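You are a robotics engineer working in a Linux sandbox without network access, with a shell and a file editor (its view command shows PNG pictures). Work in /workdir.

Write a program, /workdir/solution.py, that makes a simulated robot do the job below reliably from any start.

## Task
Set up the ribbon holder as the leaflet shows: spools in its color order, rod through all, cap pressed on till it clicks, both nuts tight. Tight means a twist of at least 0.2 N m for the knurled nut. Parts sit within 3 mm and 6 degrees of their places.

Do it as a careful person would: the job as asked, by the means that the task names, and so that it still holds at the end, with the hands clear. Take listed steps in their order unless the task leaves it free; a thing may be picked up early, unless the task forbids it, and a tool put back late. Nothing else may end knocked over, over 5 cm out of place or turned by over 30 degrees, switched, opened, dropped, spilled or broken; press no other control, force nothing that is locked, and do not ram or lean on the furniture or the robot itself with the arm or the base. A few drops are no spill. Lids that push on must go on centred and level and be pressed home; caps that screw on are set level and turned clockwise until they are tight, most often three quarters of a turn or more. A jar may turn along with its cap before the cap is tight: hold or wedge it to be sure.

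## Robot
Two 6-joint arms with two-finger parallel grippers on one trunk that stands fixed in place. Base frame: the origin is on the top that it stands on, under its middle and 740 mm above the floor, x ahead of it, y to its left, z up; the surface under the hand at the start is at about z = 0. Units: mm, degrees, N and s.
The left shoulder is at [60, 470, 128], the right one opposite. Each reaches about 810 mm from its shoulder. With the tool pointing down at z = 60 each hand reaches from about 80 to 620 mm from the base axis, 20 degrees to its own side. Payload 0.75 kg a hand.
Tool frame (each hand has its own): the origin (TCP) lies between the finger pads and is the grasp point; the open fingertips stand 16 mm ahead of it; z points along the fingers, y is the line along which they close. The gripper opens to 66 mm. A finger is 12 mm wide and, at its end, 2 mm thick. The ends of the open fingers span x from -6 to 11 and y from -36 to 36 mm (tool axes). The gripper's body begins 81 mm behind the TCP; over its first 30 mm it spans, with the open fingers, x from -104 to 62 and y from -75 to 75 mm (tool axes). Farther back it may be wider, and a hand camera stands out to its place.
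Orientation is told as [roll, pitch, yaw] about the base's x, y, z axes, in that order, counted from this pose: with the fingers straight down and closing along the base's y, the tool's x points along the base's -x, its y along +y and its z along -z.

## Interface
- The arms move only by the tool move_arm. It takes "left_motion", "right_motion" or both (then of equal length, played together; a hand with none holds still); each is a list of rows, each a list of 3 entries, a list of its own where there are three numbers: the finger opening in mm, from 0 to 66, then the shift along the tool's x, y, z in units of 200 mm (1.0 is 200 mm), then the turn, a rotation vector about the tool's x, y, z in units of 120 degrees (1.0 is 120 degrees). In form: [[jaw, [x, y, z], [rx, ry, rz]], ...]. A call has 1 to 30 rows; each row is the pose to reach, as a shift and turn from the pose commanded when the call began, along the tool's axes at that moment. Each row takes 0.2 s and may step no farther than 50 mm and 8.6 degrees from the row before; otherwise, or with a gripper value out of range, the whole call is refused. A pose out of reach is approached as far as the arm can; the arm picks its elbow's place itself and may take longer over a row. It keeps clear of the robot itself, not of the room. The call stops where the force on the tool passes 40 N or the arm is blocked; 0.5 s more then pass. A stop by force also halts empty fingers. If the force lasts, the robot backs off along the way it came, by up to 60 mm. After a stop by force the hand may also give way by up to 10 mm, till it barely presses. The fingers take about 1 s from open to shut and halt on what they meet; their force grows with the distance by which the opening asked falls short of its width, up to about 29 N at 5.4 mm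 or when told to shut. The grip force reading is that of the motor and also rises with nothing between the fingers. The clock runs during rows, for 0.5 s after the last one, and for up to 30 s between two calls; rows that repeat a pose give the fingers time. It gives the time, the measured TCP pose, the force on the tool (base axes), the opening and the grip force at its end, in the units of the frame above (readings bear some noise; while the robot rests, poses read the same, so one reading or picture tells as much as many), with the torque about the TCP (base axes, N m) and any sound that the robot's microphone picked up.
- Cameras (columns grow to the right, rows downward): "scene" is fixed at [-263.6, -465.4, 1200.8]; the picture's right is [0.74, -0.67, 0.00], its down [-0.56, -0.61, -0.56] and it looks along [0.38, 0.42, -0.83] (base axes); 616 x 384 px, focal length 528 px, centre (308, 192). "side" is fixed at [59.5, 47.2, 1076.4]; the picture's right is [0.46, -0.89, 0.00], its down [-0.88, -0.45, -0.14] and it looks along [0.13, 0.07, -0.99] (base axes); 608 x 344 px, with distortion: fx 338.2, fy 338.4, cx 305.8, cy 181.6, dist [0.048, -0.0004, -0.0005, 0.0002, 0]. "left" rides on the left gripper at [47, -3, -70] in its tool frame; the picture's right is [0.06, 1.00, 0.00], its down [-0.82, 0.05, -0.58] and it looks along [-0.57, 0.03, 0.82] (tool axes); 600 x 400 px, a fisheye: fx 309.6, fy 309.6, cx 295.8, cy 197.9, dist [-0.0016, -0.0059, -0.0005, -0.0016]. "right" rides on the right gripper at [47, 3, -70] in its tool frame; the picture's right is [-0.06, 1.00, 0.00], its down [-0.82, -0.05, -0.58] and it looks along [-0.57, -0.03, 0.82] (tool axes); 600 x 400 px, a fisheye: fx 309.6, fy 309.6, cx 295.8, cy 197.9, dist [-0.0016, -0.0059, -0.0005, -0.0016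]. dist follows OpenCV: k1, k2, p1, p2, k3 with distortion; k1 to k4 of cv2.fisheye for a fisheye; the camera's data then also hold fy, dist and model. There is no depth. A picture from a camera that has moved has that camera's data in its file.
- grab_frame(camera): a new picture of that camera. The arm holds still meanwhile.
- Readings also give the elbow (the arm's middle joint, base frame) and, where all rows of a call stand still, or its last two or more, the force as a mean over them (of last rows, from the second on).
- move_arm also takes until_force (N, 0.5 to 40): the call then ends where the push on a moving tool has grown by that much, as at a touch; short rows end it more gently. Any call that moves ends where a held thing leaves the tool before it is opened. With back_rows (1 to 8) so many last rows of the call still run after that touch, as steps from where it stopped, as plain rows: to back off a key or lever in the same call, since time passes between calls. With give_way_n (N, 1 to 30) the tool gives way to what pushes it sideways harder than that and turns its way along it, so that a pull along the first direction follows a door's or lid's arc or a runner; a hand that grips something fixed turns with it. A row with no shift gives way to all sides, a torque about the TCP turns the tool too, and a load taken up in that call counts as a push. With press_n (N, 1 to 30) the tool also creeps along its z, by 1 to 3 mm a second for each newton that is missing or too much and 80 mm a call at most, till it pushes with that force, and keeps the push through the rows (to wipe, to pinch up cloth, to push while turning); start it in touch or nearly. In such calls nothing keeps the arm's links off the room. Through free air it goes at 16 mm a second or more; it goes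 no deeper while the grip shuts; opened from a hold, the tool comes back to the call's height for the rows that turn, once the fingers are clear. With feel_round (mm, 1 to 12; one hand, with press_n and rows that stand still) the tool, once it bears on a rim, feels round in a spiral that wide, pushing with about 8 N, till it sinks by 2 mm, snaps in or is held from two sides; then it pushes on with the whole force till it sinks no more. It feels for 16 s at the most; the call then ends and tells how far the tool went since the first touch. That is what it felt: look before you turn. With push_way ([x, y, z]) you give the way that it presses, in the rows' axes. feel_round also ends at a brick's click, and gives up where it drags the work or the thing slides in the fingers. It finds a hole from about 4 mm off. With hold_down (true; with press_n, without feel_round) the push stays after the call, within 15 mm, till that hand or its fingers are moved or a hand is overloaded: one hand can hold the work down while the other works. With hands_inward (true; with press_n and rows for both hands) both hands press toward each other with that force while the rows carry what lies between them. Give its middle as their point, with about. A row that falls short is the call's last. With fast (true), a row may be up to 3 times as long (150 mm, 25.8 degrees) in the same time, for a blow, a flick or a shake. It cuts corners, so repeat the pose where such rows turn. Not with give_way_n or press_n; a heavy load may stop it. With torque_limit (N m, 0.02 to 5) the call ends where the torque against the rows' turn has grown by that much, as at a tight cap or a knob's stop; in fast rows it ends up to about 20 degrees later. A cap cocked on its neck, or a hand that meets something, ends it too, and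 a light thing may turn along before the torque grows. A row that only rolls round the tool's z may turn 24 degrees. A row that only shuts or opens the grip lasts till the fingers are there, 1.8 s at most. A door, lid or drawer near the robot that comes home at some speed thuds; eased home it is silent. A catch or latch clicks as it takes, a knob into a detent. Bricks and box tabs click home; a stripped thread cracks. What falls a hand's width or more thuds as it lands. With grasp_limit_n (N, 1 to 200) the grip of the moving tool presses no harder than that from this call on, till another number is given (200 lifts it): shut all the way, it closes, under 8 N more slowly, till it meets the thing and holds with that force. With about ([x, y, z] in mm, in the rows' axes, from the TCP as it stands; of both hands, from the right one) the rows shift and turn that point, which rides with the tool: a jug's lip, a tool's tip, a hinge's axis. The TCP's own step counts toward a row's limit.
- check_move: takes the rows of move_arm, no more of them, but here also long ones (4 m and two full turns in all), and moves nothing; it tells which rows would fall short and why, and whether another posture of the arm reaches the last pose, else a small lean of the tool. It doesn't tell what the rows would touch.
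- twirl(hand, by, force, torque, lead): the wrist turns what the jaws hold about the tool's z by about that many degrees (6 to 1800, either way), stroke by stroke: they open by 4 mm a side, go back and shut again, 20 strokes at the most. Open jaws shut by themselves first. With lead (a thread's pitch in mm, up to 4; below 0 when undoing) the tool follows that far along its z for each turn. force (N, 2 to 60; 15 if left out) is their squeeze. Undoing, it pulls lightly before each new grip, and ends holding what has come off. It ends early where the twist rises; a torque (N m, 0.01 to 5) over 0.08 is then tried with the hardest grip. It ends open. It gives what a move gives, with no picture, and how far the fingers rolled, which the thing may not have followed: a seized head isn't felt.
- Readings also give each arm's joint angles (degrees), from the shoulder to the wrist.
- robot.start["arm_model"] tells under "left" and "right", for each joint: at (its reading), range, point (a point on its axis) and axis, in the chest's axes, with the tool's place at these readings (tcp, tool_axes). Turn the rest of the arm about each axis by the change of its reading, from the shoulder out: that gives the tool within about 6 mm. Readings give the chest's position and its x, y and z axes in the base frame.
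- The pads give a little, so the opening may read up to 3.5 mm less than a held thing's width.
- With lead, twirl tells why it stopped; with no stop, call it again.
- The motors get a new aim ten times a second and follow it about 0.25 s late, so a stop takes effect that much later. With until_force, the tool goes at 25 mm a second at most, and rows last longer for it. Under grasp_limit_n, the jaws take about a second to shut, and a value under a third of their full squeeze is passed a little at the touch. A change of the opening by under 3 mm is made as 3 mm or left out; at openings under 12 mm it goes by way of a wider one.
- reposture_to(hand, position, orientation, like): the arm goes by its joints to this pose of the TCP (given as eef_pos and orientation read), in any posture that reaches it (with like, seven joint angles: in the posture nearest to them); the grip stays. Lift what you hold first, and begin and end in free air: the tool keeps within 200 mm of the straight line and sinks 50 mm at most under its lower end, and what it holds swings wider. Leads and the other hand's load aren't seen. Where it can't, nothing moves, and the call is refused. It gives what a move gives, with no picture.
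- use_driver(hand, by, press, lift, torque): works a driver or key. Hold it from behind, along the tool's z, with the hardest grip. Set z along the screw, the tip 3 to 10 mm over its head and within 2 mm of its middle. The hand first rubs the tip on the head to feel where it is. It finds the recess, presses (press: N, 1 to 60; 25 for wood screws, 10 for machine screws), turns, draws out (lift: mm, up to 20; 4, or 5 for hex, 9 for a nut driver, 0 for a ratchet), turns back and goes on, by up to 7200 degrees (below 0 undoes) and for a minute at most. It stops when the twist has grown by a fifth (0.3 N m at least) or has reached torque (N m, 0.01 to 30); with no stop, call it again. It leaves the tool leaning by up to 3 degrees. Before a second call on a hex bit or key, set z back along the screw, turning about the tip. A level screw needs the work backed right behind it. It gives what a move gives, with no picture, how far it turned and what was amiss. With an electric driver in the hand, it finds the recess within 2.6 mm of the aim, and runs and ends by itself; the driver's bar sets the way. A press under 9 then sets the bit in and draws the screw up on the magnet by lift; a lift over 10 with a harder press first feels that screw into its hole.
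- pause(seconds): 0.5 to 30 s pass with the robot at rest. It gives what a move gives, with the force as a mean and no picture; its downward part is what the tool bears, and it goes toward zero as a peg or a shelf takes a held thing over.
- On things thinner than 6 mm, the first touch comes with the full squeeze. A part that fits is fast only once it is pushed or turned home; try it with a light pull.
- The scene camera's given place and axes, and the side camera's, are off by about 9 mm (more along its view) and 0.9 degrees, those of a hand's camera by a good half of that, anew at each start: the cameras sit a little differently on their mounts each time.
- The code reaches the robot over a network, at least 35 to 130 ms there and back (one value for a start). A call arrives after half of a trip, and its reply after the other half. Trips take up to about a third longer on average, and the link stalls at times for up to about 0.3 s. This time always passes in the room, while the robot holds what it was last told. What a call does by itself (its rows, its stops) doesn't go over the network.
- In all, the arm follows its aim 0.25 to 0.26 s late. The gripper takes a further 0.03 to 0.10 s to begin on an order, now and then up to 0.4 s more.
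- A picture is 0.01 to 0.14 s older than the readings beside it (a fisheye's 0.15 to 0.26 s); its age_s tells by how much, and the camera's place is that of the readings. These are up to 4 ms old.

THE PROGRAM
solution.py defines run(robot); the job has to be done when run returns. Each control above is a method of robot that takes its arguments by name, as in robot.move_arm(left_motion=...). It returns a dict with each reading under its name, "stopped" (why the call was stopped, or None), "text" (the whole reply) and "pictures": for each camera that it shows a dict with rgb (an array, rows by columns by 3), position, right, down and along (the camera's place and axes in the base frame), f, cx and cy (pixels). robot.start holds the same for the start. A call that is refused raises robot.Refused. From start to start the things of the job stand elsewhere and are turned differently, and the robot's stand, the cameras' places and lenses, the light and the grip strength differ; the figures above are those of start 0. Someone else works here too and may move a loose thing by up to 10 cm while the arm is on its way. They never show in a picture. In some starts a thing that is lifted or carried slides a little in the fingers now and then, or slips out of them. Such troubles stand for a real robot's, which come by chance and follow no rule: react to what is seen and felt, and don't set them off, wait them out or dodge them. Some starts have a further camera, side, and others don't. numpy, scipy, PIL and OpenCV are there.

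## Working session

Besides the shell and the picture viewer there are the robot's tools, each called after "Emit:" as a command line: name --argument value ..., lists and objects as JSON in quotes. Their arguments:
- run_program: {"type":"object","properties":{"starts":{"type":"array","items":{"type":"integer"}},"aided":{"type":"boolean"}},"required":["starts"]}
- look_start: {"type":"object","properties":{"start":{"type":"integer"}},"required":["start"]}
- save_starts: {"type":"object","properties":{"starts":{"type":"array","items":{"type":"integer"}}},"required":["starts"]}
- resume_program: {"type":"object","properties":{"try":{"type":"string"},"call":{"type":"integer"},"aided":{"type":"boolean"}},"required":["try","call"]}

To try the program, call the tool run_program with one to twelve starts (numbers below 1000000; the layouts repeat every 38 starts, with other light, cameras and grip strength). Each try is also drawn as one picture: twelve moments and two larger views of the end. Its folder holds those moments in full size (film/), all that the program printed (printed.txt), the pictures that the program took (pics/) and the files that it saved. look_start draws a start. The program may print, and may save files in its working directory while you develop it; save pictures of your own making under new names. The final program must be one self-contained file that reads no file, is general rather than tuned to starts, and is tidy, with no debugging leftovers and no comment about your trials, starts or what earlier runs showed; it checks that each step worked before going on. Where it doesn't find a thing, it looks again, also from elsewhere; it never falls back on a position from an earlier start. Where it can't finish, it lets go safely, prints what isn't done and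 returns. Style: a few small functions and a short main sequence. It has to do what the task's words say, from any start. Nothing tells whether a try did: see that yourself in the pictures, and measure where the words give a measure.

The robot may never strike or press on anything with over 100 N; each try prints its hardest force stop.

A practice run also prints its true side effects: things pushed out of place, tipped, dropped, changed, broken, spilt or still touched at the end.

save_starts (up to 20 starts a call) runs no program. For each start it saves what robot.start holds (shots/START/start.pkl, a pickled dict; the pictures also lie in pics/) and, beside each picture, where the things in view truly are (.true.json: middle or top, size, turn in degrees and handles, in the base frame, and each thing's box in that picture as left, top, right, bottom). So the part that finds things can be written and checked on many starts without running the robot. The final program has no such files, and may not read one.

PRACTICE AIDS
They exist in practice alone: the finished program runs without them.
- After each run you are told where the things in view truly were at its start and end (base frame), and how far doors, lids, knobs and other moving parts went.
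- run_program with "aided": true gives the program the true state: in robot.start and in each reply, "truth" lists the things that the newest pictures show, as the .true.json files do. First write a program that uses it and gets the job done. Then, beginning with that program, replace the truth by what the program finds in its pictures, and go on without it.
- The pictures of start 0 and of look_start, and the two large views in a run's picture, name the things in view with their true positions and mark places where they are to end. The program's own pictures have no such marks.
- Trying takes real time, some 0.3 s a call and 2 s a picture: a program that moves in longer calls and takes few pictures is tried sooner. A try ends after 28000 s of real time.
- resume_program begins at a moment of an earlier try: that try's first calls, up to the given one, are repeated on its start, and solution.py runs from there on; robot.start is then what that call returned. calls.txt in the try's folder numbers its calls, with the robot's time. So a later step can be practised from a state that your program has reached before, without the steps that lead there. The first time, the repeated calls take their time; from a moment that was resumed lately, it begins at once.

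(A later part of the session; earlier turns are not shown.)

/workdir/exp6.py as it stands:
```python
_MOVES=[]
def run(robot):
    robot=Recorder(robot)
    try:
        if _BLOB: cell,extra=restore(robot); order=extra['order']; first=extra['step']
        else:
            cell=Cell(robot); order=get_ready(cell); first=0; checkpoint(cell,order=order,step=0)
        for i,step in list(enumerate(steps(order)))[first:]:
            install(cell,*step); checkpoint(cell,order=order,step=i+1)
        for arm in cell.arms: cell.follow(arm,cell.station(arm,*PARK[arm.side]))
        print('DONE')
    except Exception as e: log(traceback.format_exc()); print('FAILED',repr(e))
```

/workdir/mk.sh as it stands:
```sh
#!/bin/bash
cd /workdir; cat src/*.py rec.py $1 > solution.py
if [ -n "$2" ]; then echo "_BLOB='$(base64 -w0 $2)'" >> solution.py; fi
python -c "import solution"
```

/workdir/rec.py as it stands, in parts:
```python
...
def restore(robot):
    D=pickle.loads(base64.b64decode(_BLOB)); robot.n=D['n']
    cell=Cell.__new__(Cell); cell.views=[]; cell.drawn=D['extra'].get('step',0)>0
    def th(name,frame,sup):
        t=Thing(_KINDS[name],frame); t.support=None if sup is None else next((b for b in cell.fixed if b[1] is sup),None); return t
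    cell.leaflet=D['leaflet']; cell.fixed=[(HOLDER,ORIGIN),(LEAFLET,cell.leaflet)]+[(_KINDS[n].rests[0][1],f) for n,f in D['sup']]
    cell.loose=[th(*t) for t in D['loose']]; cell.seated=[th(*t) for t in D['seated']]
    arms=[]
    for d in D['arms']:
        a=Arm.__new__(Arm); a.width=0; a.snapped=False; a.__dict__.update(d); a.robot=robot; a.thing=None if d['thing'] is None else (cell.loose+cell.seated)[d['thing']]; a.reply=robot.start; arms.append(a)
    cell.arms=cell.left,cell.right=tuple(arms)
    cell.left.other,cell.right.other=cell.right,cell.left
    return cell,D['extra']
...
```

Emit:
resume_program --try "018_start0" --call 372

```text
start 0: the program ran to its end; ended at 577 s after 0 calls; force stops 0; side effects: none; picture: runs/028_start0/film.png
truly, at the start (base frame, mm): spool divider middle [158.0, 368.0, 27.0], turned -61.0 degrees; spool divider middle [174.0, 338.0, 27.0], turned -61.0 degrees; spool divider middle [191.0, 308.0, 27.0], turned -61.0 degrees; spool divider middle [207.0, 279.0, 27.0], turned -61.0 degrees; small ribbon spool middle [168.0, -135.0, 33.0], turned -160.0 degrees; small ribbon spool middle [112.0, 20.0, 33.0], turned -160.0 degrees; small ribbon spool middle [187.0, -186.0, 33.0], turned -160.0 degrees; small ribbon spool middle [131.0, -31.0, 33.0], turned -160.0 degrees; small ribbon spool middle [149.0, -83.0, 33.0], turned -160.0 degrees; spool rod middle [355.0, -167.0, 22.0], turned -158.0 degrees; guide bar middle [436.0, 134.0, 6.0], turned -96.0 degrees; rod cap middle [309.0, 354.0, 11.0], turned -156.0 degrees; knurled nut middle [468.0, 377.0, 7.0], turned 56.0 degrees; knurled nut middle [303.0, 461.0, 7.0], turned 140.0 degrees; divider block middle [183.0, 323.0, 8.0], turned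 -61.0 degrees; spool cradle middle [148.0, -83.0, 7.0], turned -70.0 degrees
truly, at the end (base frame, mm): spool divider middle [348.0, 167.0, 34.0], turned -90.0 degrees; spool divider middle [348.0, 129.0, 34.0], turned -90.0 degrees; spool divider middle [349.0, 91.0, 34.0], turned -90.0 degrees; spool divider middle [347.0, 53.0, 34.0], turned -90.0 degrees; small ribbon spool middle [347.0, 185.0, 40.0], turned 0.0 degrees; small ribbon spool middle [350.0, 147.0, 40.0], turned -180.0 degrees; small ribbon spool middle [347.0, 108.0, 40.0], turned 0.0 degrees; small ribbon spool middle [350.0, 70.0, 40.0], turned 179.0 degrees; small ribbon spool middle [349.0, 33.0, 40.0], turned -180.0 degrees; spool rod middle [355.0, -167.0, 22.0], turned -158.0 degrees; guide bar middle [436.0, 134.0, 6.0], turned -96.0 degrees; rod cap middle [309.0, 354.0, 11.0], turned -156.0 degrees; knurled nut middle [468.0, 377.0, 7.0], turned 56.0 degrees; knurled nut middle [303.0, 461.0, 7.0], turned 140.0 degrees; rod rest middle [356.0, -169.0, 12.0], turned -68.0 degrees; spool cradle middle [149.0, -83.0, 7.0], turned -70.0 degrees
FAILED AttributeError("'Arm' object has no attribute 'lost'")
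```

```bash
cd /workdir && sed -i 's/a.width=0; a.snapped=False;/a.width=0; a.snapped=False; a.lost=False; a.trims=np.zeros((2,6));/' rec.py && ./mk.sh exp6.py runs/018_start0/ck0373.pkl
```

```text
(no output)
```

Emit:
resume_program --try "018_start0" --call 372

```text
start 0: the program ran to its end; ended at 1244 s after 471 calls; force stops 1, the hardest at 40 N; side effects: none; picture: runs/029_start0/film.png
truly, at the start (base frame, mm): spool divider middle [158.0, 368.0, 27.0], turned -61.0 degrees; spool divider middle [174.0, 338.0, 27.0], turned -61.0 degrees; spool divider middle [191.0, 308.0, 27.0], turned -61.0 degrees; spool divider middle [207.0, 279.0, 27.0], turned -61.0 degrees; small ribbon spool middle [168.0, -135.0, 33.0], turned -160.0 degrees; small ribbon spool middle [112.0, 20.0, 33.0], turned -160.0 degrees; small ribbon spool middle [187.0, -186.0, 33.0], turned -160.0 degrees; small ribbon spool middle [131.0, -31.0, 33.0], turned -160.0 degrees; small ribbon spool middle [149.0, -83.0, 33.0], turned -160.0 degrees; spool rod middle [355.0, -167.0, 22.0], turned -158.0 degrees; guide bar middle [436.0, 134.0, 6.0], turned -96.0 degrees; rod cap middle [309.0, 354.0, 11.0], turned -156.0 degrees; knurled nut middle [468.0, 377.0, 7.0], turned 56.0 degrees; knurled nut middle [303.0, 461.0, 7.0], turned 140.0 degrees; divider block middle [183.0, 323.0, 8.0], turned -61.0 degrees; spool cradle middle [148.0, -83.0, 7.0], turned -70.0 degrees
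truly, at the end (base frame, mm): spool divider middle [348.0, 167.0, 34.0], turned -90.0 degrees; spool divider middle [348.0, 129.0, 34.0], turned -90.0 degrees; spool divider middle [349.0, 91.0, 34.0], turned -90.0 degrees; spool divider middle [347.0, 53.0, 34.0], turned -90.0 degrees; small ribbon spool middle [347.0, 185.0, 40.0], turned 0.0 degrees; small ribbon spool middle [350.0, 147.0, 40.0], turned -180.0 degrees; small ribbon spool middle [347.0, 108.0, 40.0], turned 0.0 degrees; small ribbon spool middle [350.0, 70.0, 40.0], turned 179.0 degrees; small ribbon spool middle [349.0, 33.0, 40.0], turned -180.0 degrees; spool rod middle [348.0, 105.0, 39.0], turned 180.0 degrees; guide bar middle [271.0, 110.0, 25.0], turned -90.0 degrees; rod cap middle [349.0, 224.0, 39.0], turned 0.0 degrees; knurled nut middle [270.0, 28.0, 37.0], turned -55.0 degrees; knurled nut middle [270.0, 192.0, 37.0], turned -6.0 degrees; globe middle [268.0, -490.0, 45.0], turned -90.0 degrees; divider block middle [197.0, 296.0, 8.0], turned -62.0 degrees
DONE
```

```bash
cd /workdir; grep -v -E "run up|holder" runs/029_start0/notes.txt | cut -c1-170
```

```text
 376 approach rod right cost 62 [  51.1 -378.    29.  -135.9   90.7   30.2]
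 380   seen 0.36 [-0.5  0.4 -0.4] [ 0.   0.  -0.8]
 383   closed 20.4 [-0.4 -0.7  1.   0.1 -0.3 -0. ] [0.7 0.7 0.8] 28.6
 393   counts [99, 99, 111, 122, 132, 130, 133, 130, 171, 170, 208, 211, 257, 354, 353, 260, 231, 203, 168, 162]
 393   rod 0.84 354 [-0.6 -0.1  1.3 -0.2  0.5 -0.2] tip [  -5.8 -121.2   45.8]
 398   counts [118, 122, 130, 135, 135, 148, 167, 186, 207, 235, 300, 379, 376, 379, 221, 201, 188, 176, 166, 142]
 398   rod 0.83 379 [ 0.1 -0.  -0.3 -0.2 -0.2  0. ] tip [   1.  -109.2   38.9]
 400   feed -95.2 [ 0.1  0.2 -0.1  0.  -0.   0.3] [-5.5 -4.1  0.3]
 401   feed -87.2 [ 0.4  0.3 -0.4 -0.  -0.1 -0. ] [-5.5 -3.9 -0.2]
 404   feed -67 [ 0.  -0.1 -0.8  0.   0.  -0. ] [-4.9 -5.1  0.2]
 405   feed -53 [-0.2  0.1 -0.4 -0.  -0.1 -0. ] [-5.6 -5.6  0.2]
 406   feed -46 [-0.4 -0.7  0.2 -0.2  0.2 -0.1] [-6.7 -5.2 -0.5]
 407   feed -29 [-1.6 -1.3 -1.3 -0.1  0.   0.1] [-5.1 -4.9  0.3]
 408   feed -15 [-0.3 -0.4 -0.4 -0.1  0.2  0.1] [-7.  -5.  -0.4]
 409   feed -8 [-0.2  0.3 -0.5 -0.1 -0.3  0.1] [-6.1 -4.6 -1.1]
 410   feed 9 [-0.5 -1.5 -0.5 -0.3  0.2  0.2] [-5.5 -5.3 -1.4]
 411   feed 23 [-0.4 -1.3 -1.  -0.1  0.1  0.2] [-5.9 -4.7  0.4]
 412   feed 30 [-0.7 -1.3 -1.5 -0.   0.   0.2] [-5.4 -5.8 -0.5]
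 413   feed 47 [-0.5 -0.5 -0.7  0.   0.1  0.4] [-6.3 -7.7 -1.6]
 414   feed 61 [-1.  -0.5 -1.2  0.1  0.2  0.3] [-5.  -6.8 -0.6]
 415   feed 68 [-1.  -0.5 -0.8 -0.2 -0.1  0.3] [-5.6 -7.2 -0.9]
 416   feed 85.15 [-1.2 -0.4 -0.9 -0.2  0.1  0.4] [-6.6 -7.8  0.2]
 417   feed 99.15 [-1.8  0.7 -1.3 -0.1  0.1  0.2] [-7.4 -7.9  0.9]
 418   feed 106.15 [-1.9 -0.2 -0.7 -0.2  0.2  0.1] [-7.6 -9.  -0.5]
 419   feed 119.2 [-2.   0.3 -1.7 -0.4  0.3  0.4] [-7.8 -9.5 -0.9]
 424   check rod 0.89 48 [-1.9  1.  -0.8] [ 0.2 -0.2  0.8]
 424 CHECKPOINT {'order': ['red', 'orange', 'yellow', 'green', 'blue'], 'step': 10} real 69 clock 656.9
 427 approach cap left cost 71 [-39.1 246.1  18.8  89.1 130.7 -19.7]
 431   seen 0.66 [-0.8  2.   1.4] [-0.   0.  -4.4]
 435   closed 21.5 [-1.2 -0.8 -0.   0.1  0.1 -0. ] [ 2.7 -0.8 -0.3] 28.7
 439 approach rod right cost 63 [  -0.  -112.8   46.6 -113.4  113.4   25.1]
 446   closed 20.4 [ 0.7 -0.4  0.7  0.   0.1 -0.1] [1.1 2.4 0.9] 28.8
 448   sight 0.89 42 [ 0.5  0.  -0.1  0.  -0.9  0.1]
 451   cap on [-0.2 10.8 -0.5  0.2 -0.1  0.1] [-6.5  7.6  2.7]
 454   cap 8 [ 0.4  3.8 -0.5  0.5  0.1  0.1] [ 0.9 12.   1.4] other [  -0.1 -113.1   48.6] [ -3.4 -21.1  -1.1]
 456   cap 12 [ 0.4  3.9 -0.6  0.5  0.2  0.2] [ 0.8 12.5 -0.9] other [  -0.2 -112.6   49.2] [  1.5 -19.6  -0.6]
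 458   TEXT move_arm heard: snap
 458   cap 16 [ 0.   3.  -0.1  0.6  0.1  0.1] [ 0.1 14.8 -0.8] other [  -0.2 -112.3   49.4] [  0.9 -22.2  -1.7]
 468   check cap 0.88 85 [ 0.5  1.4 -0.6] [-0.8 -0.2  1.7]
 468 CHECKPOINT {'order': ['red', 'orange', 'yellow', 'green', 'blue'], 'step': 11} real 136 clock 724.3
 471 approach guide bar left cost 18 [  86.5    3.2   16.5 -133.5 -120.6   -0.2]
 475   seen 0.94 [-0.7  0.2  0.4] [-0.1  0.  -0.1]
 478   closed 17.0 [ 1.4  1.1 -1.   0.1  0.  -0. ] [-2.5  3.6 -0.3] 28.6
 483   sight 1.0 125 [-0.2 -0.  -0.7  0.  -0.2  0.1]
 485   going 14 [-0.1 -0.5 14.3 -0.1 -0.2  0.2] [ 0.7 -1.4  2.5]
 486   going 6 [-1.5 -0.8  6.6  0.   0.1 -0. ] [ 0.6 -1.6  3.6]
 487   going -1 [ 0.   0.  -0.2 -0.2 -0.1 -0. ] [ 1.  -2.  10.7]
 489   sight 0.99 115 [ 0.3 -0.  -0.   0.   0.  -0. ]
 489   down [-0.2  0.2 -0.5 -0.2 -0.1  0. ] [ 0.8 -2.9  9.9]
 494   check guide bar 1.0 140 [-0.2  0.5 -0.6] [-0.1 -0.2  0.1]
 494 CHECKPOINT {'order': ['red', 'orange', 'yellow', 'green', 'blue'], 'step': 12} real 168 clock 762.4
 495 approach nut left cost 7 [120.3 266.7  17.4  -3.  180.   -0. ]
 499   seen 0.61 [-0.8  0.5  0.6] [-0.  -0.   4.4]
 502   closed 25.5 [ 1.2  1.6 -0.6 -0.   0.4 -0.3] [ 1.6  0.5 -0.5] 28.5
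 507   sight 0.71 56 [-0.6 -0.  -0.6  0.   0.7 -0.2]
 511   going -1.5 [-0.9 -0.2 -0.   0.   0.1 -0.1] [ 0.1 -1.7 11.7]
 516   nut 0.75 80 [-0.6 -0.1  5.5]
 526   nut 0.74 77 [-0.6 -0.   4.3]
 537   nut 0.73 76 [-0.7 -0.2  3.8]
 546   nut 0.77 80 [-0.5  0.1  2.7]
 555   nut 0.72 76 [-0.6 -0.   1.9]
 566   nut 0.76 79 [-0.8 -0.   1.1]
 603   twists [np.float64(0.1)]
 611   nut 0.74 78 [-0.8 -0.   0.1]
 642     turn -101.19 [-79.4 -81.7  50. ] [ 2.2 -6.   1.2] [ 0.9 -0.3  1.7] 25.9
 643     turn -110.51 [-79.4 -81.6  50. ] [ 1.5 -2.9  0.5] [-0.3 -0.4  1.4] 25.5
 644     turn -118.39 [-78.8 -81.2  49.7] [ 1.7 -3.9 -1.1] [1.7 1.  3.4] 25.2
 645     turn -122.69 [-78.5 -81.4  49.7] [ 2.7 -8.   0.9] [1.5 0.4 3.4] 25.2
 646     turn -126.59 [-78.1 -81.4  49.9] [ 0.3 -2.4  0. ] [ 0.1 -1.4  3.6] 25.5
 647     turn -130.5 [-77.7 -81.6  49.9] [ 3.7 -6.4 -0.8] [ 1.9 -0.9  4.1] 25.5
 647   twists [np.float64(0.1), np.float64(0.41)]
 654   check nut 0.82 82 [-0.7 -0.1 -0.8] [-1.3 -0.6  0.2]
 654 CHECKPOINT {'order': ['red', 'orange', 'yellow', 'green', 'blue'], 'step': 13} real 363 clock 983.1
 655 approach nut left cost 6 [-43.9 350.2  18.2   4.3 179.9   0. ]
 659   seen 0.59 [-0.5  0.5  0.5] [-0.  -0.  -1.3]
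 663   closed 25.9 [ 2.1 -1.7 -0.2  0.  -0.   0.1] [-5.4 -0.3 -1. ] 29.1
 668   sight 0.71 55 [ 0.   0.  -0.8  0.   0.6  0.2]
 673   TEXT move_arm stopped in row 5 (left hand): the force on the tool passed its limit at 40 N (the readings are from after the stop); the commanded pose is now the me
 673 STOPPED left stopped in row 5 (left hand): the force on the tool passed its limit at 40 N (the readings are from after the stop); the commanded pose is now the measu
 673   going -1.5 [-0.7 -0.3  0.4  0.   0.3 -0.1] [-0.9 -0.2 -2.1]
 681   nut 0.71 77 [-0.6 -0.2  6. ]
 690   nut 0.75 81 [-0.6 -0.3  5.3]
 701   nut 0.7 76 [-0.5 -0.4  4.4]
 712   nut 0.69 75 [-0.5 -0.1  3.7]
 723   nut 0.76 79 [-0.5 -0.1  2.6]
 734   nut 0.73 76 [-0.5 -0.1  1.5]
 771   twists [np.float64(0.11)]
 778   nut 0.7 74 [-0.6 -0.2  0.9]
 815   twists [np.float64(0.11), np.float64(0.11)]
 820   nut 0.7 74 [-0.7 -0.1 -0.2]
 823     turn 152.62 [-78.1  82.9  50.1] [ 1.9 -2.   0.5] [0.3 0.8 3.2] 25.5
 824     turn 148.69 [-78.1  82.9  50.1] [ 1.  -0.8  1.9] [-1.  -0.9  3.4] 25.9
 825     turn 144.41 [-78.1  83.3  50.2] [ 0.1 -0.7  0.3] [-1.9 -1.2  2.8] 25.9
 826     turn 140.09 [-78.   83.8  49.9] [ 0.1 -0.2 -0.3] [-2.2 -1.1  2.2] 25.9
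 827     turn 135.68 [-77.9  84.2  49.9] [-1.7  2.5  0.6] [-2.2 -1.3  1.7] 25.9
 828     turn 131.37 [-77.7  84.2  49.9] [ 0.9  1.3 -0.1] [-0.2 -1.2  0.3] 25.5
 829     turn 127.49 [-77.6  84.3  49.9] [-0.9  1.5 -1. ] [-0.5 -1.5  1.3] 25.5
 830     turn 124.31 [-77.3  84.3  50. ] [ 1.3 -0.8  1.3] [-1.2 -0.7  3.3] 25.5
 831     turn 120.81 [-77.   84.3  50. ] [0.8 1.8 0.2] [-1.9 -1.2  4.1] 25.5
 831   twists [np.float64(0.11), np.float64(0.11), np.float64(0.41)]
 838   check nut 0.75 81 [-0.5 -0.2 -0.5] [2.7 1.1 0. ]
 838 CHECKPOINT {'order': ['red', 'orange', 'yellow', 'green', 'blue'], 'step': 14} real 592 clock 1236.8
```

View /workdir/runs/029_start0/film.png

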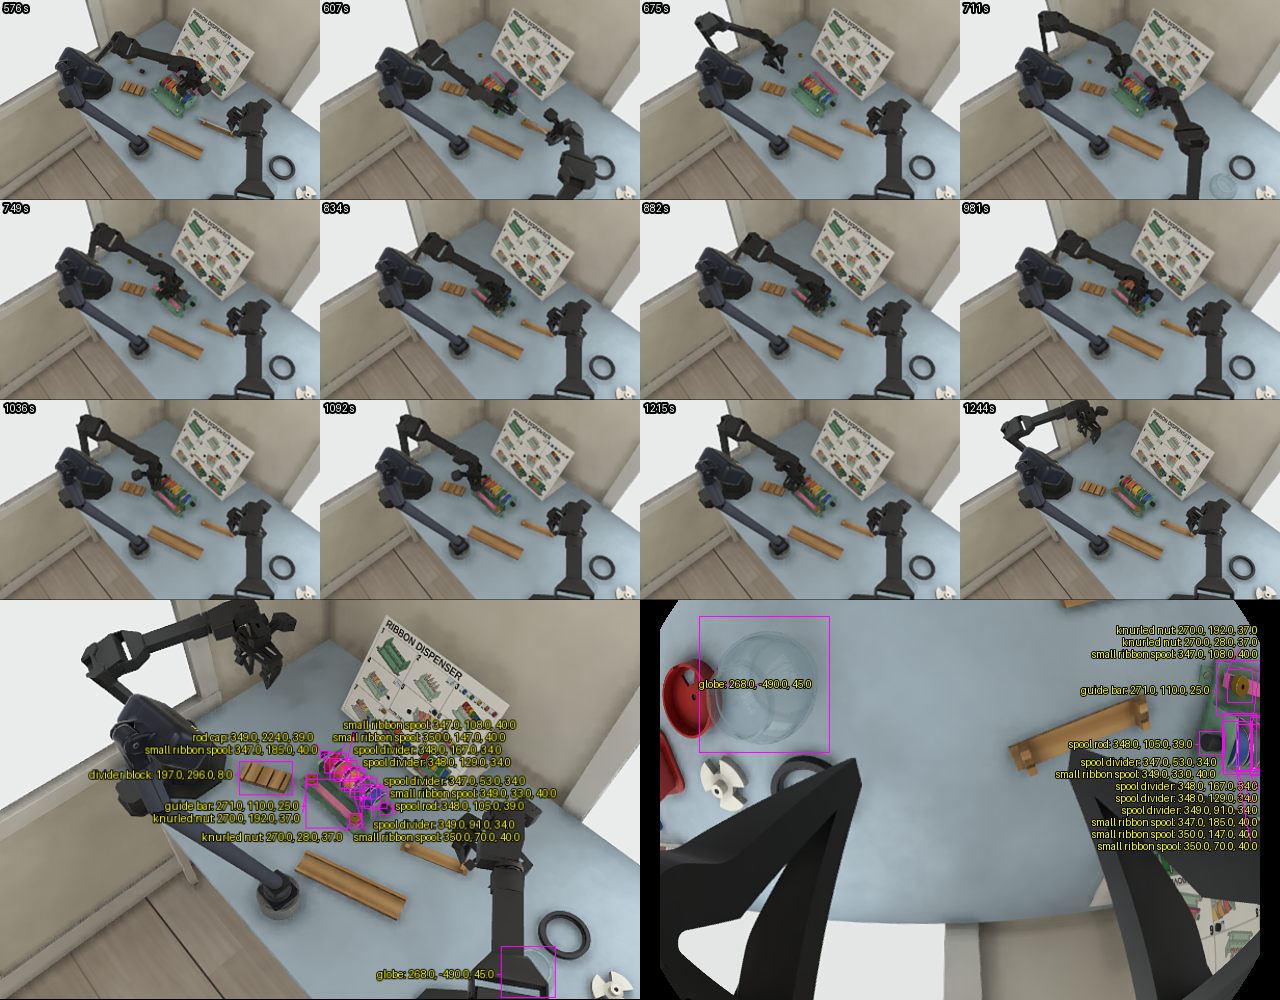

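```bash
cd /workdir && ./mk.sh exp6.py
```

```text
(no output)
```

Emit:
run_program --starts '[1,2,3,4,5,6,7,8]'

```text
start 1: the program ran to its end; ended at 664 s after 421 calls; force stops 0; side effects: rd blue is still touched; picture: runs/030_start1/film.png
truly, at the start (base frame, mm): spool divider middle [246.0, 406.0, 27.0], turned -68.0 degrees; spool divider middle [259.0, 375.0, 27.0], turned -68.0 degrees; spool divider middle [272.0, 343.0, 27.0], turned -68.0 degrees; spool divider middle [285.0, 312.0, 27.0], turned -68.0 degrees; small ribbon spool middle [170.0, -148.0, 33.0], turned 169.0 degrees; small ribbon spool middle [201.0, 14.0, 33.0], turned 169.0 degrees; small ribbon spool middle [160.0, -202.0, 33.0], turned 169.0 degrees; small ribbon spool middle [191.0, -40.0, 33.0], turned 169.0 degrees; small ribbon spool middle [180.0, -94.0, 33.0], turned 169.0 degrees; spool rod middle [352.0, -133.0, 22.0], turned -171.0 degrees; guide bar middle [434.0, 89.0, 6.0], turned 85.0 degrees; rod cap middle [364.0, 335.0, 11.0], turned -137.0 degrees; knurled nut middle [126.0, 225.0, 7.0], turned -128.0 degrees; knurled nut middle [211.0, 119.0, 7.0], turned -97.0 degrees; globe collar middle [418.0, -495.0, 8.0], turned -90.0 degrees; globe middle [268.0, -490.0, 45.0], turned -90.0 degrees
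truly, at the end (base frame, mm): spool divider middle [348.0, 167.0, 34.0], turned -90.0 degrees; spool divider middle [348.0, 129.0, 34.0], turned -90.0 degrees; spool divider middle [348.0, 91.0, 34.0], turned -90.0 degrees; spool divider middle [348.0, 53.0, 34.0], turned -90.0 degrees; small ribbon spool middle [350.0, 186.0, 40.0], turned 0.0 degrees; small ribbon spool middle [350.0, 147.0, 40.0], turned -180.0 degrees; small ribbon spool middle [347.0, 109.0, 40.0], turned 0.0 degrees; small ribbon spool middle [350.0, 72.0, 40.0], turned -180.0 degrees; small ribbon spool middle [181.0, -93.0, 64.0], turned 169.0 degrees; spool rod middle [352.0, -133.0, 22.0], turned -171.0 degrees; guide bar middle [434.0, 89.0, 6.0], turned 85.0 degrees; rod cap middle [364.0, 335.0, 11.0], turned -137.0 degrees; knurled nut middle [126.0, 225.0, 7.0], turned -128.0 degrees; knurled nut middle [211.0, 119.0, 7.0], turned -97.0 degrees; spool cradle middle [179.0, -94.0, 7.0], turned -101.0 degrees; rod rest middle [353.0, -134.0, 12.0], turned -81.0 degrees
FAILED Trouble('there is no way for the right arm to [  0. -79. 108.]')

start 2: the program ran to its end; ended at 1697 s after 1249 calls; force stops 0; side effects: none; picture: runs/030_start2/film.png
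truly, at the start (base frame, mm): spool divider middle [223.0, 330.0, 27.0], turned -98.0 degrees; spool divider middle [218.0, 296.0, 27.0], turned -98.0 degrees; spool divider middle [213.0, 262.0, 27.0], turned -98.0 degrees; spool divider middle [208.0, 229.0, 27.0], turned -98.0 degrees; small ribbon spool middle [162.0, -263.0, 33.0], turned -171.0 degrees; small ribbon spool middle [137.0, -100.0, 33.0], turned -171.0 degrees; small ribbon spool middle [171.0, -317.0, 33.0], turned -171.0 degrees; small ribbon spool middle [145.0, -154.0, 33.0], turned -171.0 degrees; small ribbon spool middle [154.0, -209.0, 33.0], turned -171.0 degrees; spool rod middle [382.0, -214.0, 22.0], turned 175.0 degrees; guide bar middle [420.0, 71.0, 6.0], turned 78.0 degrees; rod cap middle [447.0, 261.0, 11.0], turned -171.0 degrees; knurled nut middle [474.0, 390.0, 7.0], turned -97.0 degrees; knurled nut middle [288.0, 389.0, 7.0], turned -45.0 degrees; rod rest middle [383.0, -216.0, 12.0], turned -95.0 degrees; leaflet middle [593.0, 44.0, 133.0], turned -95.0 degrees
truly, at the end (base frame, mm): spool divider middle [348.0, 167.0, 34.0], turned -90.0 degrees; spool divider middle [348.0, 129.0, 34.0], turned -90.0 degrees; spool divider middle [348.0, 91.0, 34.0], turned -90.0 degrees; spool divider middle [348.0, 53.0, 34.0], turned -90.0 degrees; small ribbon spool middle [347.0, 186.0, 40.0], turned -180.0 degrees; small ribbon spool middle [350.0, 147.0, 40.0], turned 180.0 degrees; small ribbon spool middle [347.0, 109.0, 40.0], turned -180.0 degrees; small ribbon spool middle [349.0, 71.0, 40.0], turned 180.0 degrees; small ribbon spool middle [347.0, 33.0, 40.0], turned 0.0 degrees; spool rod middle [348.0, 105.0, 39.0], turned 180.0 degrees; guide bar middle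 [271.0, 110.0, 25.0], turned -90.0 degrees; rod cap middle [349.0, 224.0, 39.0], turned 178.0 degrees; knurled nut middle [270.0, 28.0, 37.0], turned -171.0 degrees; knurled nut middle [270.0, 192.0, 37.0], turned -123.0 degrees; rod rest middle [381.0, -216.0, 12.0], turned -95.0 degrees; globe middle [268.0, -490.0, 45.0], turned -90.0 degrees
DONE

start 3: the program ran to its end; ended at 1489 s after 1037 calls; force stops 0; side effects: none; picture: runs/030_start3/film.png
truly, at the start (base frame, mm): spool divider middle [291.0, 377.0, 27.0], turned -120.0 degrees; spool divider middle [274.0, 348.0, 27.0], turned -120.0 degrees; spool divider middle [256.0, 319.0, 27.0], turned -120.0 degrees; spool divider middle [239.0, 289.0, 27.0], turned -120.0 degrees; small ribbon spool middle [168.0, -154.0, 33.0], turned -163.0 degrees; small ribbon spool middle [118.0, 3.0, 33.0], turned -163.0 degrees; small ribbon spool middle [185.0, -206.0, 33.0], turned -163.0 degrees; small ribbon spool middle [135.0, -49.0, 33.0], turned -163.0 degrees; small ribbon spool middle [151.0, -101.0, 33.0], turned -163.0 degrees; spool rod middle [349.0, -162.0, 22.0], turned 174.0 degrees; guide bar middle [415.0, 139.0, 6.0], turned -83.0 degrees; rod cap middle [360.0, 342.0, 11.0], turned -171.0 degrees; knurled nut middle [426.0, 310.0, 7.0], turned -45.0 degrees; knurled nut middle [393.0, 433.0, 7.0], turned 63.0 degrees; globe collar middle [418.0, -495.0, 8.0], turned -90.0 degrees; globe middle [268.0, -490.0, 45.0], turned -90.0 degrees
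truly, at the end (base frame, mm): spool divider middle [349.0, 129.0, 34.0], turned -90.0 degrees; spool divider middle [348.0, 91.0, 34.0], turned -90.0 degrees; spool divider middle [348.0, 167.0, 34.0], turned -90.0 degrees; spool divider middle [348.0, 53.0, 34.0], turned -90.0 degrees; small ribbon spool middle [348.0, 188.0, 40.0], turned -180.0 degrees; small ribbon spool middle [350.0, 148.0, 40.0], turned -180.0 degrees; small ribbon spool middle [349.0, 110.0, 40.0], turned 180.0 degrees; small ribbon spool middle [350.0, 72.0, 40.0], turned -180.0 degrees; small ribbon spool middle [348.0, 34.0, 40.0], turned 0.0 degrees; spool rod middle [348.0, 105.0, 39.0], turned -180.0 degrees; guide bar middle [271.0, 110.0, 25.0], turned 90.0 degrees; rod cap middle [347.0, 223.0, 39.0], turned 0.0 degrees; knurled nut middle [270.0, 28.0, 37.0], turned -72.0 degrees; knurled nut middle [270.0, 192.0, 37.0], turned -45.0 degrees; divider block middle [265.0, 333.0, 8.0], turned -120.0 degrees; globe middle [268.0, -490.0, 45.0], turned -90.0 degrees
DONE

start 4: the program ran to its end; ended at 1870 s after 1625 calls; force stops 0; side effects: none; picture: runs/030_start4/film.png
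truly, at the start (base frame, mm): spool divider middle [145.0, 272.0, 27.0], turned -111.0 degrees; spool divider middle [133.0, 240.0, 27.0], turned -111.0 degrees; spool divider middle [121.0, 208.0, 27.0], turned -111.0 degrees; spool divider middle [109.0, 177.0, 27.0], turned -111.0 degrees; small ribbon spool middle [120.0, -137.0, 33.0], turned -174.0 degrees; small ribbon spool middle [101.0, 27.0, 33.0], turned -174.0 degrees; small ribbon spool middle [126.0, -192.0, 33.0], turned -174.0 degrees; small ribbon spool middle [107.0, -28.0, 33.0], turned -174.0 degrees; small ribbon spool middle [113.0, -82.0, 33.0], turned -174.0 degrees; spool rod middle [449.0, -187.0, 22.0], turned 177.0 degrees; guide bar middle [450.0, 72.0, 6.0], turned 97.0 degrees; rod cap middle [254.0, 276.0, 11.0], turned 149.0 degrees; knurled nut middle [436.0, 256.0, 7.0], turned -138.0 degrees; knurled nut middle [579.0, 384.0, 7.0], turned -172.0 degrees; rod rest middle [450.0, -189.0, 12.0], turned -93.0 degrees; leaflet middle [598.0, -25.0, 133.0], turned -89.0 degrees
truly, at the end (base frame, mm): spool divider middle [348.0, 167.0, 34.0], turned -90.0 degrees; spool divider middle [347.0, 129.0, 34.0], turned -90.0 degrees; spool divider middle [348.0, 91.0, 34.0], turned -90.0 degrees; spool divider middle [348.0, 53.0, 34.0], turned -90.0 degrees; small ribbon spool middle [348.0, 183.0, 40.0], turned 0.0 degrees; small ribbon spool middle [349.0, 148.0, 40.0], turned 180.0 degrees; small ribbon spool middle [348.0, 110.0, 40.0], turned 0.0 degrees; small ribbon spool middle [350.0, 71.0, 40.0], turned -180.0 degrees; small ribbon spool middle [350.0, 35.0, 40.0], turned -180.0 degrees; spool rod middle [347.0, 106.0, 39.0], turned -180.0 degrees; guide bar middle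 [270.0, 111.0, 25.0], turned 90.0 degrees; rod cap middle [347.0, 224.0, 39.0], turned 1.0 degrees; knurled nut middle [270.0, 192.0, 37.0], turned 144.0 degrees; knurled nut middle [270.0, 28.0, 37.0], turned 107.0 degrees; globe middle [268.0, -490.0, 45.0], turned -90.0 degrees; rod rest middle [449.0, -189.0, 12.0], turned -93.0 degrees
DONE

start 5: the program ran to its end; ended at 396 s after 263 calls; force stops 0; side effects: rd divider0 is still touched; picture: runs/030_start5/film.png
truly, at the start (base frame, mm): spool divider middle [155.0, 331.0, 27.0], turned -104.0 degrees; spool divider middle [147.0, 298.0, 27.0], turned -104.0 degrees; spool divider middle [139.0, 265.0, 27.0], turned -104.0 degrees; spool divider middle [131.0, 232.0, 27.0], turned -104.0 degrees; small ribbon spool middle [320.0, -299.0, 33.0], turned -178.0 degrees; small ribbon spool middle [315.0, -134.0, 33.0], turned -178.0 degrees; small ribbon spool middle [322.0, -354.0, 33.0], turned -178.0 degrees; small ribbon spool middle [317.0, -189.0, 33.0], turned -178.0 degrees; small ribbon spool middle [318.0, -244.0, 33.0], turned -178.0 degrees; spool rod middle [461.0, -127.0, 22.0], turned -174.0 degrees; guide bar middle [423.0, 141.0, 6.0], turned -81.0 degrees; rod cap middle [409.0, 308.0, 11.0], turned -135.0 degrees; knurled nut middle [512.0, 366.0, 7.0], turned -92.0 degrees; knurled nut middle [409.0, 442.0, 7.0], turned 74.0 degrees; rod rest middle [462.0, -129.0, 12.0], turned -84.0 degrees; spool cradle middle [317.0, -244.0, 7.0], turned -88.0 degrees
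truly, at the end (base frame, mm): spool divider middle [341.0, 166.0, 61.0], turned -89.0 degrees; spool divider middle [348.0, 129.0, 34.0], turned -90.0 degrees; spool divider middle [348.0, 91.0, 34.0], turned -90.0 degrees; spool divider middle [348.0, 53.0, 34.0], turned -90.0 degrees; small ribbon spool middle [320.0, -299.0, 33.0], turned -178.0 degrees; small ribbon spool middle [315.0, -134.0, 33.0], turned -178.0 degrees; small ribbon spool middle [322.0, -354.0, 33.0], turned -178.0 degrees; small ribbon spool middle [317.0, -189.0, 33.0], turned -178.0 degrees; small ribbon spool middle [318.0, -244.0, 33.0], turned -178.0 degrees; spool rod middle [461.0, -127.0, 22.0], turned -174.0 degrees; guide bar middle [423.0, 141.0, 6.0], turned -81.0 degrees; rod cap middle [409.0, 308.0, 11.0], turned -135.0 degrees; knurled nut middle [512.0, 366.0, 7.0], turned -92.0 degrees; knurled nut middle [409.0, 442.0, 7.0], turned 74.0 degrees; divider block middle [142.0, 276.0, 8.0], turned -105.0 degrees; spool cradle middle [317.0, -244.0, 7.0], turned -88.0 degrees
FAILED Trouble('the divider does not go in')

start 6: the program ran to its end; ended at 1434 s after 956 calls; force stops 0; side effects: none; picture: runs/030_start6/film.png
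truly, at the start (base frame, mm): spool divider middle [266.0, 442.0, 27.0], turned -121.0 degrees; spool divider middle [249.0, 413.0, 27.0], turned -121.0 degrees; spool divider middle [232.0, 383.0, 27.0], turned -121.0 degrees; spool divider middle [214.0, 354.0, 27.0], turned -121.0 degrees; small ribbon spool middle [340.0, -243.0, 33.0], turned -157.0 degrees; small ribbon spool middle [276.0, -91.0, 33.0], turned -157.0 degrees; small ribbon spool middle [362.0, -294.0, 33.0], turned -157.0 degrees; small ribbon spool middle [298.0, -142.0, 33.0], turned -157.0 degrees; small ribbon spool middle [319.0, -193.0, 33.0], turned -157.0 degrees; spool rod middle [434.0, -103.0, 22.0], turned -178.0 degrees; guide bar middle [432.0, 138.0, 6.0], turned -104.0 degrees; rod cap middle [330.0, 288.0, 11.0], turned 168.0 degrees; knurled nut middle [443.0, 351.0, 7.0], turned 4.0 degrees; knurled nut middle [230.0, 51.0, 7.0], turned 109.0 degrees; rod rest middle [434.0, -105.0, 12.0], turned -88.0 degrees; spool cradle middle [318.0, -193.0, 7.0], turned -67.0 degrees
truly, at the end (base frame, mm): spool divider middle [347.0, 103.0, 34.0], turned -90.0 degrees; spool divider middle [347.0, 141.0, 34.0], turned -90.0 degrees; spool divider middle [348.0, 217.0, 34.0], turned -90.0 degrees; spool divider middle [347.0, 179.0, 34.0], turned -90.0 degrees; small ribbon spool middle [348.0, 235.0, 40.0], turned -180.0 degrees; small ribbon spool middle [347.0, 199.0, 40.0], turned 180.0 degrees; small ribbon spool middle [348.0, 160.0, 40.0], turned 180.0 degrees; small ribbon spool middle [350.0, 121.0, 40.0], turned -180.0 degrees; small ribbon spool middle [349.0, 84.0, 40.0], turned 180.0 degrees; spool rod middle [348.0, 156.0, 39.0], turned 180.0 degrees; guide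 bar middle [270.0, 159.0, 25.0], turned -90.0 degrees; rod cap middle [349.0, 274.0, 39.0], turned 175.0 degrees; knurled nut middle [270.0, 242.0, 37.0], turned -140.0 degrees; knurled nut middle [270.0, 78.0, 37.0], turned -8.0 degrees; divider block middle [240.0, 398.0, 8.0], turned -121.0 degrees; globe middle [268.0, -440.0, 45.0], turned -90.0 degrees
DONE

start 7: the program ran to its end; ended at 1013 s after 758 calls; force stops 0; side effects: none; picture: runs/030_start7/film.png
truly, at the start (base frame, mm): spool divider middle [177.0, 286.0, 27.0], turned -84.0 degrees; spool divider middle [180.0, 253.0, 27.0], turned -84.0 degrees; spool divider middle [184.0, 219.0, 27.0], turned -84.0 degrees; spool divider middle [187.0, 185.0, 27.0], turned -84.0 degrees; small ribbon spool middle [263.0, -266.0, 33.0], turned -169.0 degrees; small ribbon spool middle [232.0, -104.0, 33.0], turned -169.0 degrees; small ribbon spool middle [273.0, -320.0, 33.0], turned -169.0 degrees; small ribbon spool middle [242.0, -158.0, 33.0], turned -169.0 degrees; small ribbon spool middle [252.0, -212.0, 33.0], turned -169.0 degrees; spool rod middle [370.0, -149.0, 22.0], turned 172.0 degrees; guide bar middle [447.0, 149.0, 6.0], turned -87.0 degrees; rod cap middle [377.0, 344.0, 11.0], turned 160.0 degrees; knurled nut middle [406.0, 410.0, 7.0], turned -141.0 degrees; knurled nut middle [360.0, 470.0, 7.0], turned 110.0 degrees; rod rest middle [370.0, -151.0, 12.0], turned -98.0 degrees; spool cradle middle [251.0, -212.0, 7.0], turned -79.0 degrees
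truly, at the end (base frame, mm): spool divider middle [348.0, 167.0, 34.0], turned -90.0 degrees; spool divider middle [348.0, 129.0, 34.0], turned -90.0 degrees; spool divider middle [347.0, 91.0, 34.0], turned -90.0 degrees; spool divider middle [348.0, 53.0, 34.0], turned -90.0 degrees; small ribbon spool middle [349.0, 185.0, 40.0], turned -180.0 degrees; small ribbon spool middle [185.0, -5.0, 28.0], turned -180.0 degrees; small ribbon spool middle [273.0, -320.0, 33.0], turned -169.0 degrees; small ribbon spool middle [242.0, -158.0, 33.0], turned -169.0 degrees; small ribbon spool middle [253.0, -212.0, 33.0], turned -169.0 degrees; spool rod middle [370.0, -149.0, 22.0], turned 172.0 degrees; guide bar middle [447.0, 149.0, 6.0], turned -87.0 degrees; rod cap middle [377.0, 344.0, 11.0], turned 160.0 degrees; knurled nut middle [406.0, 410.0, 7.0], turned -141.0 degrees; knurled nut middle [360.0, 470.0, 7.0], turned 110.0 degrees; spool cradle middle [251.0, -212.0, 7.0], turned -79.0 degrees; globe middle [268.0, -490.0, 45.0], turned -90.0 degrees
FAILED Trouble('the orange spool is not where it was')

start 8: the program ran to its end; ended at 663 s after 412 calls; force stops 0; side effects: rd blue is still touched; picture: runs/030_start8/film.png
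truly, at the start (base frame, mm): spool divider middle [85.0, 280.0, 27.0], turned -64.0 degrees; spool divider middle [100.0, 250.0, 27.0], turned -64.0 degrees; spool divider middle [115.0, 219.0, 27.0], turned -64.0 degrees; spool divider middle [130.0, 188.0, 27.0], turned -64.0 degrees; small ribbon spool middle [165.0, -172.0, 33.0], turned 172.0 degrees; small ribbon spool middle [187.0, -9.0, 33.0], turned 172.0 degrees; small ribbon spool middle [158.0, -227.0, 33.0], turned 172.0 degrees; small ribbon spool middle [179.0, -63.0, 33.0], turned 172.0 degrees; small ribbon spool middle [172.0, -118.0, 33.0], turned 172.0 degrees; spool rod middle [408.0, -235.0, 22.0], turned -166.0 degrees; guide bar middle [429.0, 186.0, 6.0], turned 86.0 degrees; rod cap middle [357.0, 310.0, 11.0], turned 176.0 degrees; knurled nut middle [241.0, 383.0, 7.0], turned -50.0 degrees; knurled nut middle [512.0, 314.0, 7.0], turned -44.0 degrees; globe collar middle [418.0, -495.0, 8.0], turned -90.0 degrees; globe middle [268.0, -490.0, 45.0], turned -90.0 degrees
truly, at the end (base frame, mm): spool divider middle [348.0, 167.0, 34.0], turned 90.0 degrees; spool divider middle [348.0, 129.0, 34.0], turned 90.0 degrees; spool divider middle [347.0, 91.0, 34.0], turned 90.0 degrees; spool divider middle [348.0, 53.0, 34.0], turned 90.0 degrees; small ribbon spool middle [348.0, 185.0, 40.0], turned -180.0 degrees; small ribbon spool middle [350.0, 147.0, 40.0], turned -180.0 degrees; small ribbon spool middle [348.0, 111.0, 40.0], turned 180.0 degrees; small ribbon spool middle [349.0, 72.0, 40.0], turned 179.0 degrees; small ribbon spool middle [172.0, -116.0, 64.0], turned 164.0 degrees; spool rod middle [408.0, -235.0, 22.0], turned -166.0 degrees; guide bar middle [429.0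, 186.0, 6.0], turned 86.0 degrees; rod cap middle [357.0, 310.0, 11.0], turned 176.0 degrees; knurled nut middle [241.0, 383.0, 7.0], turned -50.0 degrees; knurled nut middle [512.0, 314.0, 7.0], turned -44.0 degrees; spool cradle middle [171.0, -118.0, 7.0], turned -97.0 degrees; rod rest middle [409.0, -237.0, 12.0], turned -76.0 degrees
FAILED Trouble('there is no way for the right arm to [  0. -79. 107.]')
```

```bash
cd /workdir && cat > sm.sh <<'E'
#!/bin/bash
for d in runs/$1_start*; do echo "== $d $(tail -1 $d/printed.txt | cut -c1-100) $(grep CHECKPOINT $d/notes.txt | tail -1 | sed 's/.*step/step/')"; grep -E "TROUBLE|DROP|STOPPED|NOT SEATED|MISS|LOOKOUT|REFUSED|thud|crack|laid|  short" $d/notes.txt | cut -c1-${2:-150} | head -${3:-14}; done
E
chmod +x sm.sh; ./sm.sh 030; tail -22 runs/030_start1/notes.txt | cut -c1-200
```

```text
== runs/030_start1 FAILED Trouble('there is no way for the right arm to [  0. -79. 108.]') step': 8} real 688 clock 640.4
 257   laid [ 0.4 -0.1  0.6  0.1 -0.   0.2] [-3.  -5.1  5.5]
 337   laid [ 0.5  0.2  0.6  0.2 -0.1 -0.1] [ 0.3 -0.4 13.4]
 420 TROUBLE there is no way for the right arm to [  0. -79. 108.]
== runs/030_start2 DONE step': 14} real 1749 clock 1691.6
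 235   laid [-0.5  0.5  0.4  0.2  0.   0. ] [0.1 1.9 9.9]
 285   laid [-0.1  0.7  0.7 -0.2  0.1  0.1] [ 1.3  1.6 10. ]
 335   laid [-0.4  0.9  0.7  0.   0.1 -0.1] [0.5 1.1 8.1]
 386   laid [-0.2  0.8  0.5  0.2 -0.1  0.1] [0.  1.8 8. ]
 689 TROUBLE no hand can get at the cap
== runs/030_start3 DONE step': 14} real 1512 clock 1483.7
 268   laid [-0.2  0.8  0.8  0.2 -0.1 -0.2] [ 0.9  1.  13.6]
 352   laid [-0.7  0.6  0.9  0.1 -0.2  0.1] [ 2.2  3.6 10.5]
 599 TROUBLE the guide bar is not where it was
== runs/030_start4 DONE step': 14} real 1949 clock 1864.6
 245 TROUBLE no hand can get at the divider
 437 TROUBLE no hand can get at the divider
 445 STOPPED left stopped in row 5 (left hand): the arm was blocked (upper arm on something outside); the commanded pose is now the measured one
 445 MISS [-246.7  115.   238.7] [ -63.2  165.9  -22.5   14.3   -9.9 -106.7]
 445 LOOKOUT the left arm was held up on its way
 448 STOPPED left stopped in row 7 (left hand): the arm was blocked (upper arm on something outside); the commanded pose is now the measured one
 448 MISS [-151.4  143.9  239.3] [ 18.7 118.8  -4.2   0.4   0.3 -92.3]
 448 LOOKOUT the left arm was held up on its way
 628 TROUBLE no hand can get at the divider
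 824 TROUBLE no hand can get at the divider
1003   laid [ 0.5  0.3  0.3  0.  -0.3 -0.1] [1.9 2.6 8.6]
1086   laid [-2.3  0.4  0.2  0.2 -0.1  0.2] [1.  1.8 9.1]
== runs/030_start5 FAILED Trouble('the divider does not go in') step': 3} real 294 clock 277.6
 262 TROUBLE the divider does not go in
== runs/030_start6 DONE step': 14} real 1409 clock 1429.2
 289   laid [ 0.1 -0.2  0.9  0.  -0.2 -0. ] [ 0.1  0.1 10.3]
 342   laid [ 0.2  0.2  1.  -0.1 -0.1  0.1] [ 1.3  0.7 10.6]
 394   laid [-0.2  0.5  0.6  0.   0.1  0. ] [ 0.8  2.9 12.3]
 446   laid [-0.5 -0.   1.   0.1  0.   0.4] [ 0.5  1.1 11.3]
 496   laid [-0.4 -0.   0.8  0.2 -0.1 -0.2] [ 0.8 -0.3  8.7]
== runs/030_start7 FAILED Trouble('the orange spool is not where it was') step': 5} real 399 clock 376.5
 231   laid [-0.4  0.8  0.9  0.1 -0.   0.4] [-0.1  4.4 12.4]
 281   laid [-0.1 -0.5  0.8  0.  -0.   0.2] [1.2 2.3 9.6]
 291 TROUBLE the orange spool is not where it was
 359 TROUBLE the orange spool is not where it was
 363 STOPPED left stopped in row 29 (left hand): the arm was blocked; the commanded pose is now the measured one
 363 MISS [-185.3  284.1  239.5] [52.6 13.5 25.  -1.8 -2.8 24.6]
 363 LOOKOUT the left arm was held up on its way
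 426 TROUBLE the orange spool is not where it was
 494 TROUBLE the orange spool is not where it was
 562 TROUBLE the orange spool is not where it was
 566 STOPPED left stopped in row 27 (left hand): the arm was blocked (upper arm on something outside); the commanded pose is now the measured one
 566 MISS [-185.3  284.1  239.5] [49.7 11.7 24.2 -1.6 -3.3 23. ]
 566 LOOKOUT the left arm was held up on its way
 629 TROUBLE the orange spool is not where it was
== runs/030_start8 FAILED Trouble('there is no way for the right arm to [  0. -79. 107.]') step': 8} real 666 clock 639.8
 254   laid [-0.7  0.3  0.5  0.3 -0.2  0. ] [0.2 1.3 4.9]
 332   laid [-0.5  0.4  0.3  0.1  0.  -0. ] [-0.1  0.4  8.9]
 411 TROUBLE there is no way for the right arm to [  0. -79. 107.]
 409   refused left [-167.2 -201.9   39.   115.9 -137.7   -0. ]
 412 approach blue spool right cost 18 [-167.2 -201.9   39.   115.9 -137.7   -0. ]
 416   seen 0.41 [ 0.1 -0.4  1.1] [-0.3  0.1 -0.9]
 417   run up 1 [-0.3  0.4  0.3]
 419   closed 54.6 [ 0.4  0.3  0.5  0.1  0.1 -0.1] [0.7 0.5 0.1] 33.0
 420 TROUBLE there is no way for the right arm to [  0. -79. 108.]
 421 Traceback (most recent call last):
  File "solution.py", line 1656, in run
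    install(cell,*step); checkpoint(cell,order=order,step=i+1)
    ~~~~~~~^^^^^^^^^^^^
  File "solution.py", line 1561, in install
    holder = action(cell, plan.arm, plan.goal)
  File "solution.py", line 1359, in set_in
    cell.travel(arm, shifted(seat, Z * (depth + 14)) @ inv(arm.held))
    ~~~~~~~~~~~^^^^^^^^^^^^^^^^^^^^^^^^^^^^^^^^^^^^^^^^^^^^^^^^^^^^^^
  File "solution.py", line 990, in travel
    self.follow(arm, goal)
    ~~~~~~~~~~~^^^^^^^^^^^
  File "solution.py", line 997, in follow
    raise Trouble(f'there is no way for the {arm.side} arm to {goal[:3, 3].round()}')
<run_path>.Trouble: there is no way for the right arm to [  0. -79. 108.]
```

```bash
cd /workdir && cat runs/030_start*/notes.txt | grep " CHECK " | sed 's/^ *[0-9]* *CHECK //; s/[0-9]\+/N/g' | sort | uniq -c | sort -rn | head; grep " CHECK " runs/030_start1/notes.txt | tail -14 | cut -c1-170; echo; grep -B16 -m1 "TROUBLE" runs/030_start4/notes.txt | cut -c1-170;  grep -B8 -m1 "TROUBLE" runs/030_start2/notes.txt | cut -c1-170
```

```text
    379 (row N: the arm would meet the robot's body; short by N.N mm and N.N degrees; no clear posture reaches the last pose f
    327 (row N: the arm would meet the robot's body; short by N.N mm and N.N degrees; no clear posture reaches the last pose fr

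 233   CHECK (row 26: the arm would meet the robot's body; short by 12.0 mm and 0.0 degrees; no clear posture reaches the last pose f
 234   CHECK (row 26: the arm would meet the robot's body; short by 18.0 mm and 0.0 degrees; no clear posture reaches the last pose f
 235   CHECK (row 27: the arm would meet the robot's body; short by 12.0 mm and 0.0 degrees; no clear posture reaches the last pose f
 236   CHECK (row 26: the arm would meet the robot's body; short by 3.0 mm and 0.0 degrees; no clear posture reaches the last pose fr
 236   refused right [-314.6 -145.4   45.5 -142.9  -93.5  -18.8]
 237   CHECK (row 24: the arm would meet the robot's body; short by 4.0 mm and 1.0 degrees; no clear posture reaches the last pose fr
 238   CHECK (row 25: the arm would meet the robot's body; short by 12.0 mm and 3.0 degrees; no clear posture reaches the last pose f
 239   CHECK (row 25: the arm would meet the robot's body; short by 15.0 mm and 2.0 degrees; no clear posture reaches the last pose f
 239   refused right [-310.6 -136.1   44.2   84.  -128.3   22.5]
 240   CHECK (row 25: the arm would meet the robot's body; short by 3.0 mm and 1.0 degrees; no clear posture reaches the last pose fr
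 241   CHECK (row 25: the arm would meet the robot's body; short by 3.0 mm and 1.0 degrees; no clear posture reaches the last pose fr
 242   CHECK (row 26: the arm would meet the robot's body; short by 16.0 mm and 2.0 degrees; no clear posture reaches the last pose f
 243   CHECK (row 25: the arm would meet the robot's body; short by 6.0 mm and 0.0 degrees; no clear posture reaches the last pose fr
 244   CHECK (row 26: the arm would meet the robot's body; short by 23.0 mm and 0.0 degrees; no clear posture reaches the last pose f
 245   CHECK (row 25: the arm would meet the robot's body; short by 7.0 mm and 0.0 degrees; no clear posture reaches the last pose fr
 245   refused left [-312.7 -140.9   47.2  133.7   87.5  -35.8]
 245 TROUBLE no hand can get at the divider
 683   refused right [-327.3 -135.6   18.3  117.6   98.4  -37.1]
 684   CHECK (row 24: the arm would meet the robot's body; short by 32.0 mm and 6.0 degrees; no clear posture reaches the last pose f
 685   CHECK (row 22: the arm would meet the robot's body; short by 6.0 mm and 1.0 degrees; no clear posture reaches the last pose fr
 686   CHECK (row 22: the arm would meet the robot's body; short by 6.0 mm and 1.0 degrees; no clear posture reaches the last pose fr
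 687   CHECK (row 22: the arm would meet the robot's body; short by 23.0 mm and 4.0 degrees; no clear posture reaches the last pose f
 688   CHECK (row 21: the arm would meet the robot's body; short by 18.0 mm and 4.0 degrees; no clear posture reaches the last pose f
 689   CHECK (row 22: the arm would meet the robot's body; short by 8.0 mm and 1.0 degrees; no clear posture reaches the last pose fr
 689   refused left [-327.5 -137.    18.6  124.   103.8  -27.5]
 689 TROUBLE no hand can get at the cap
```

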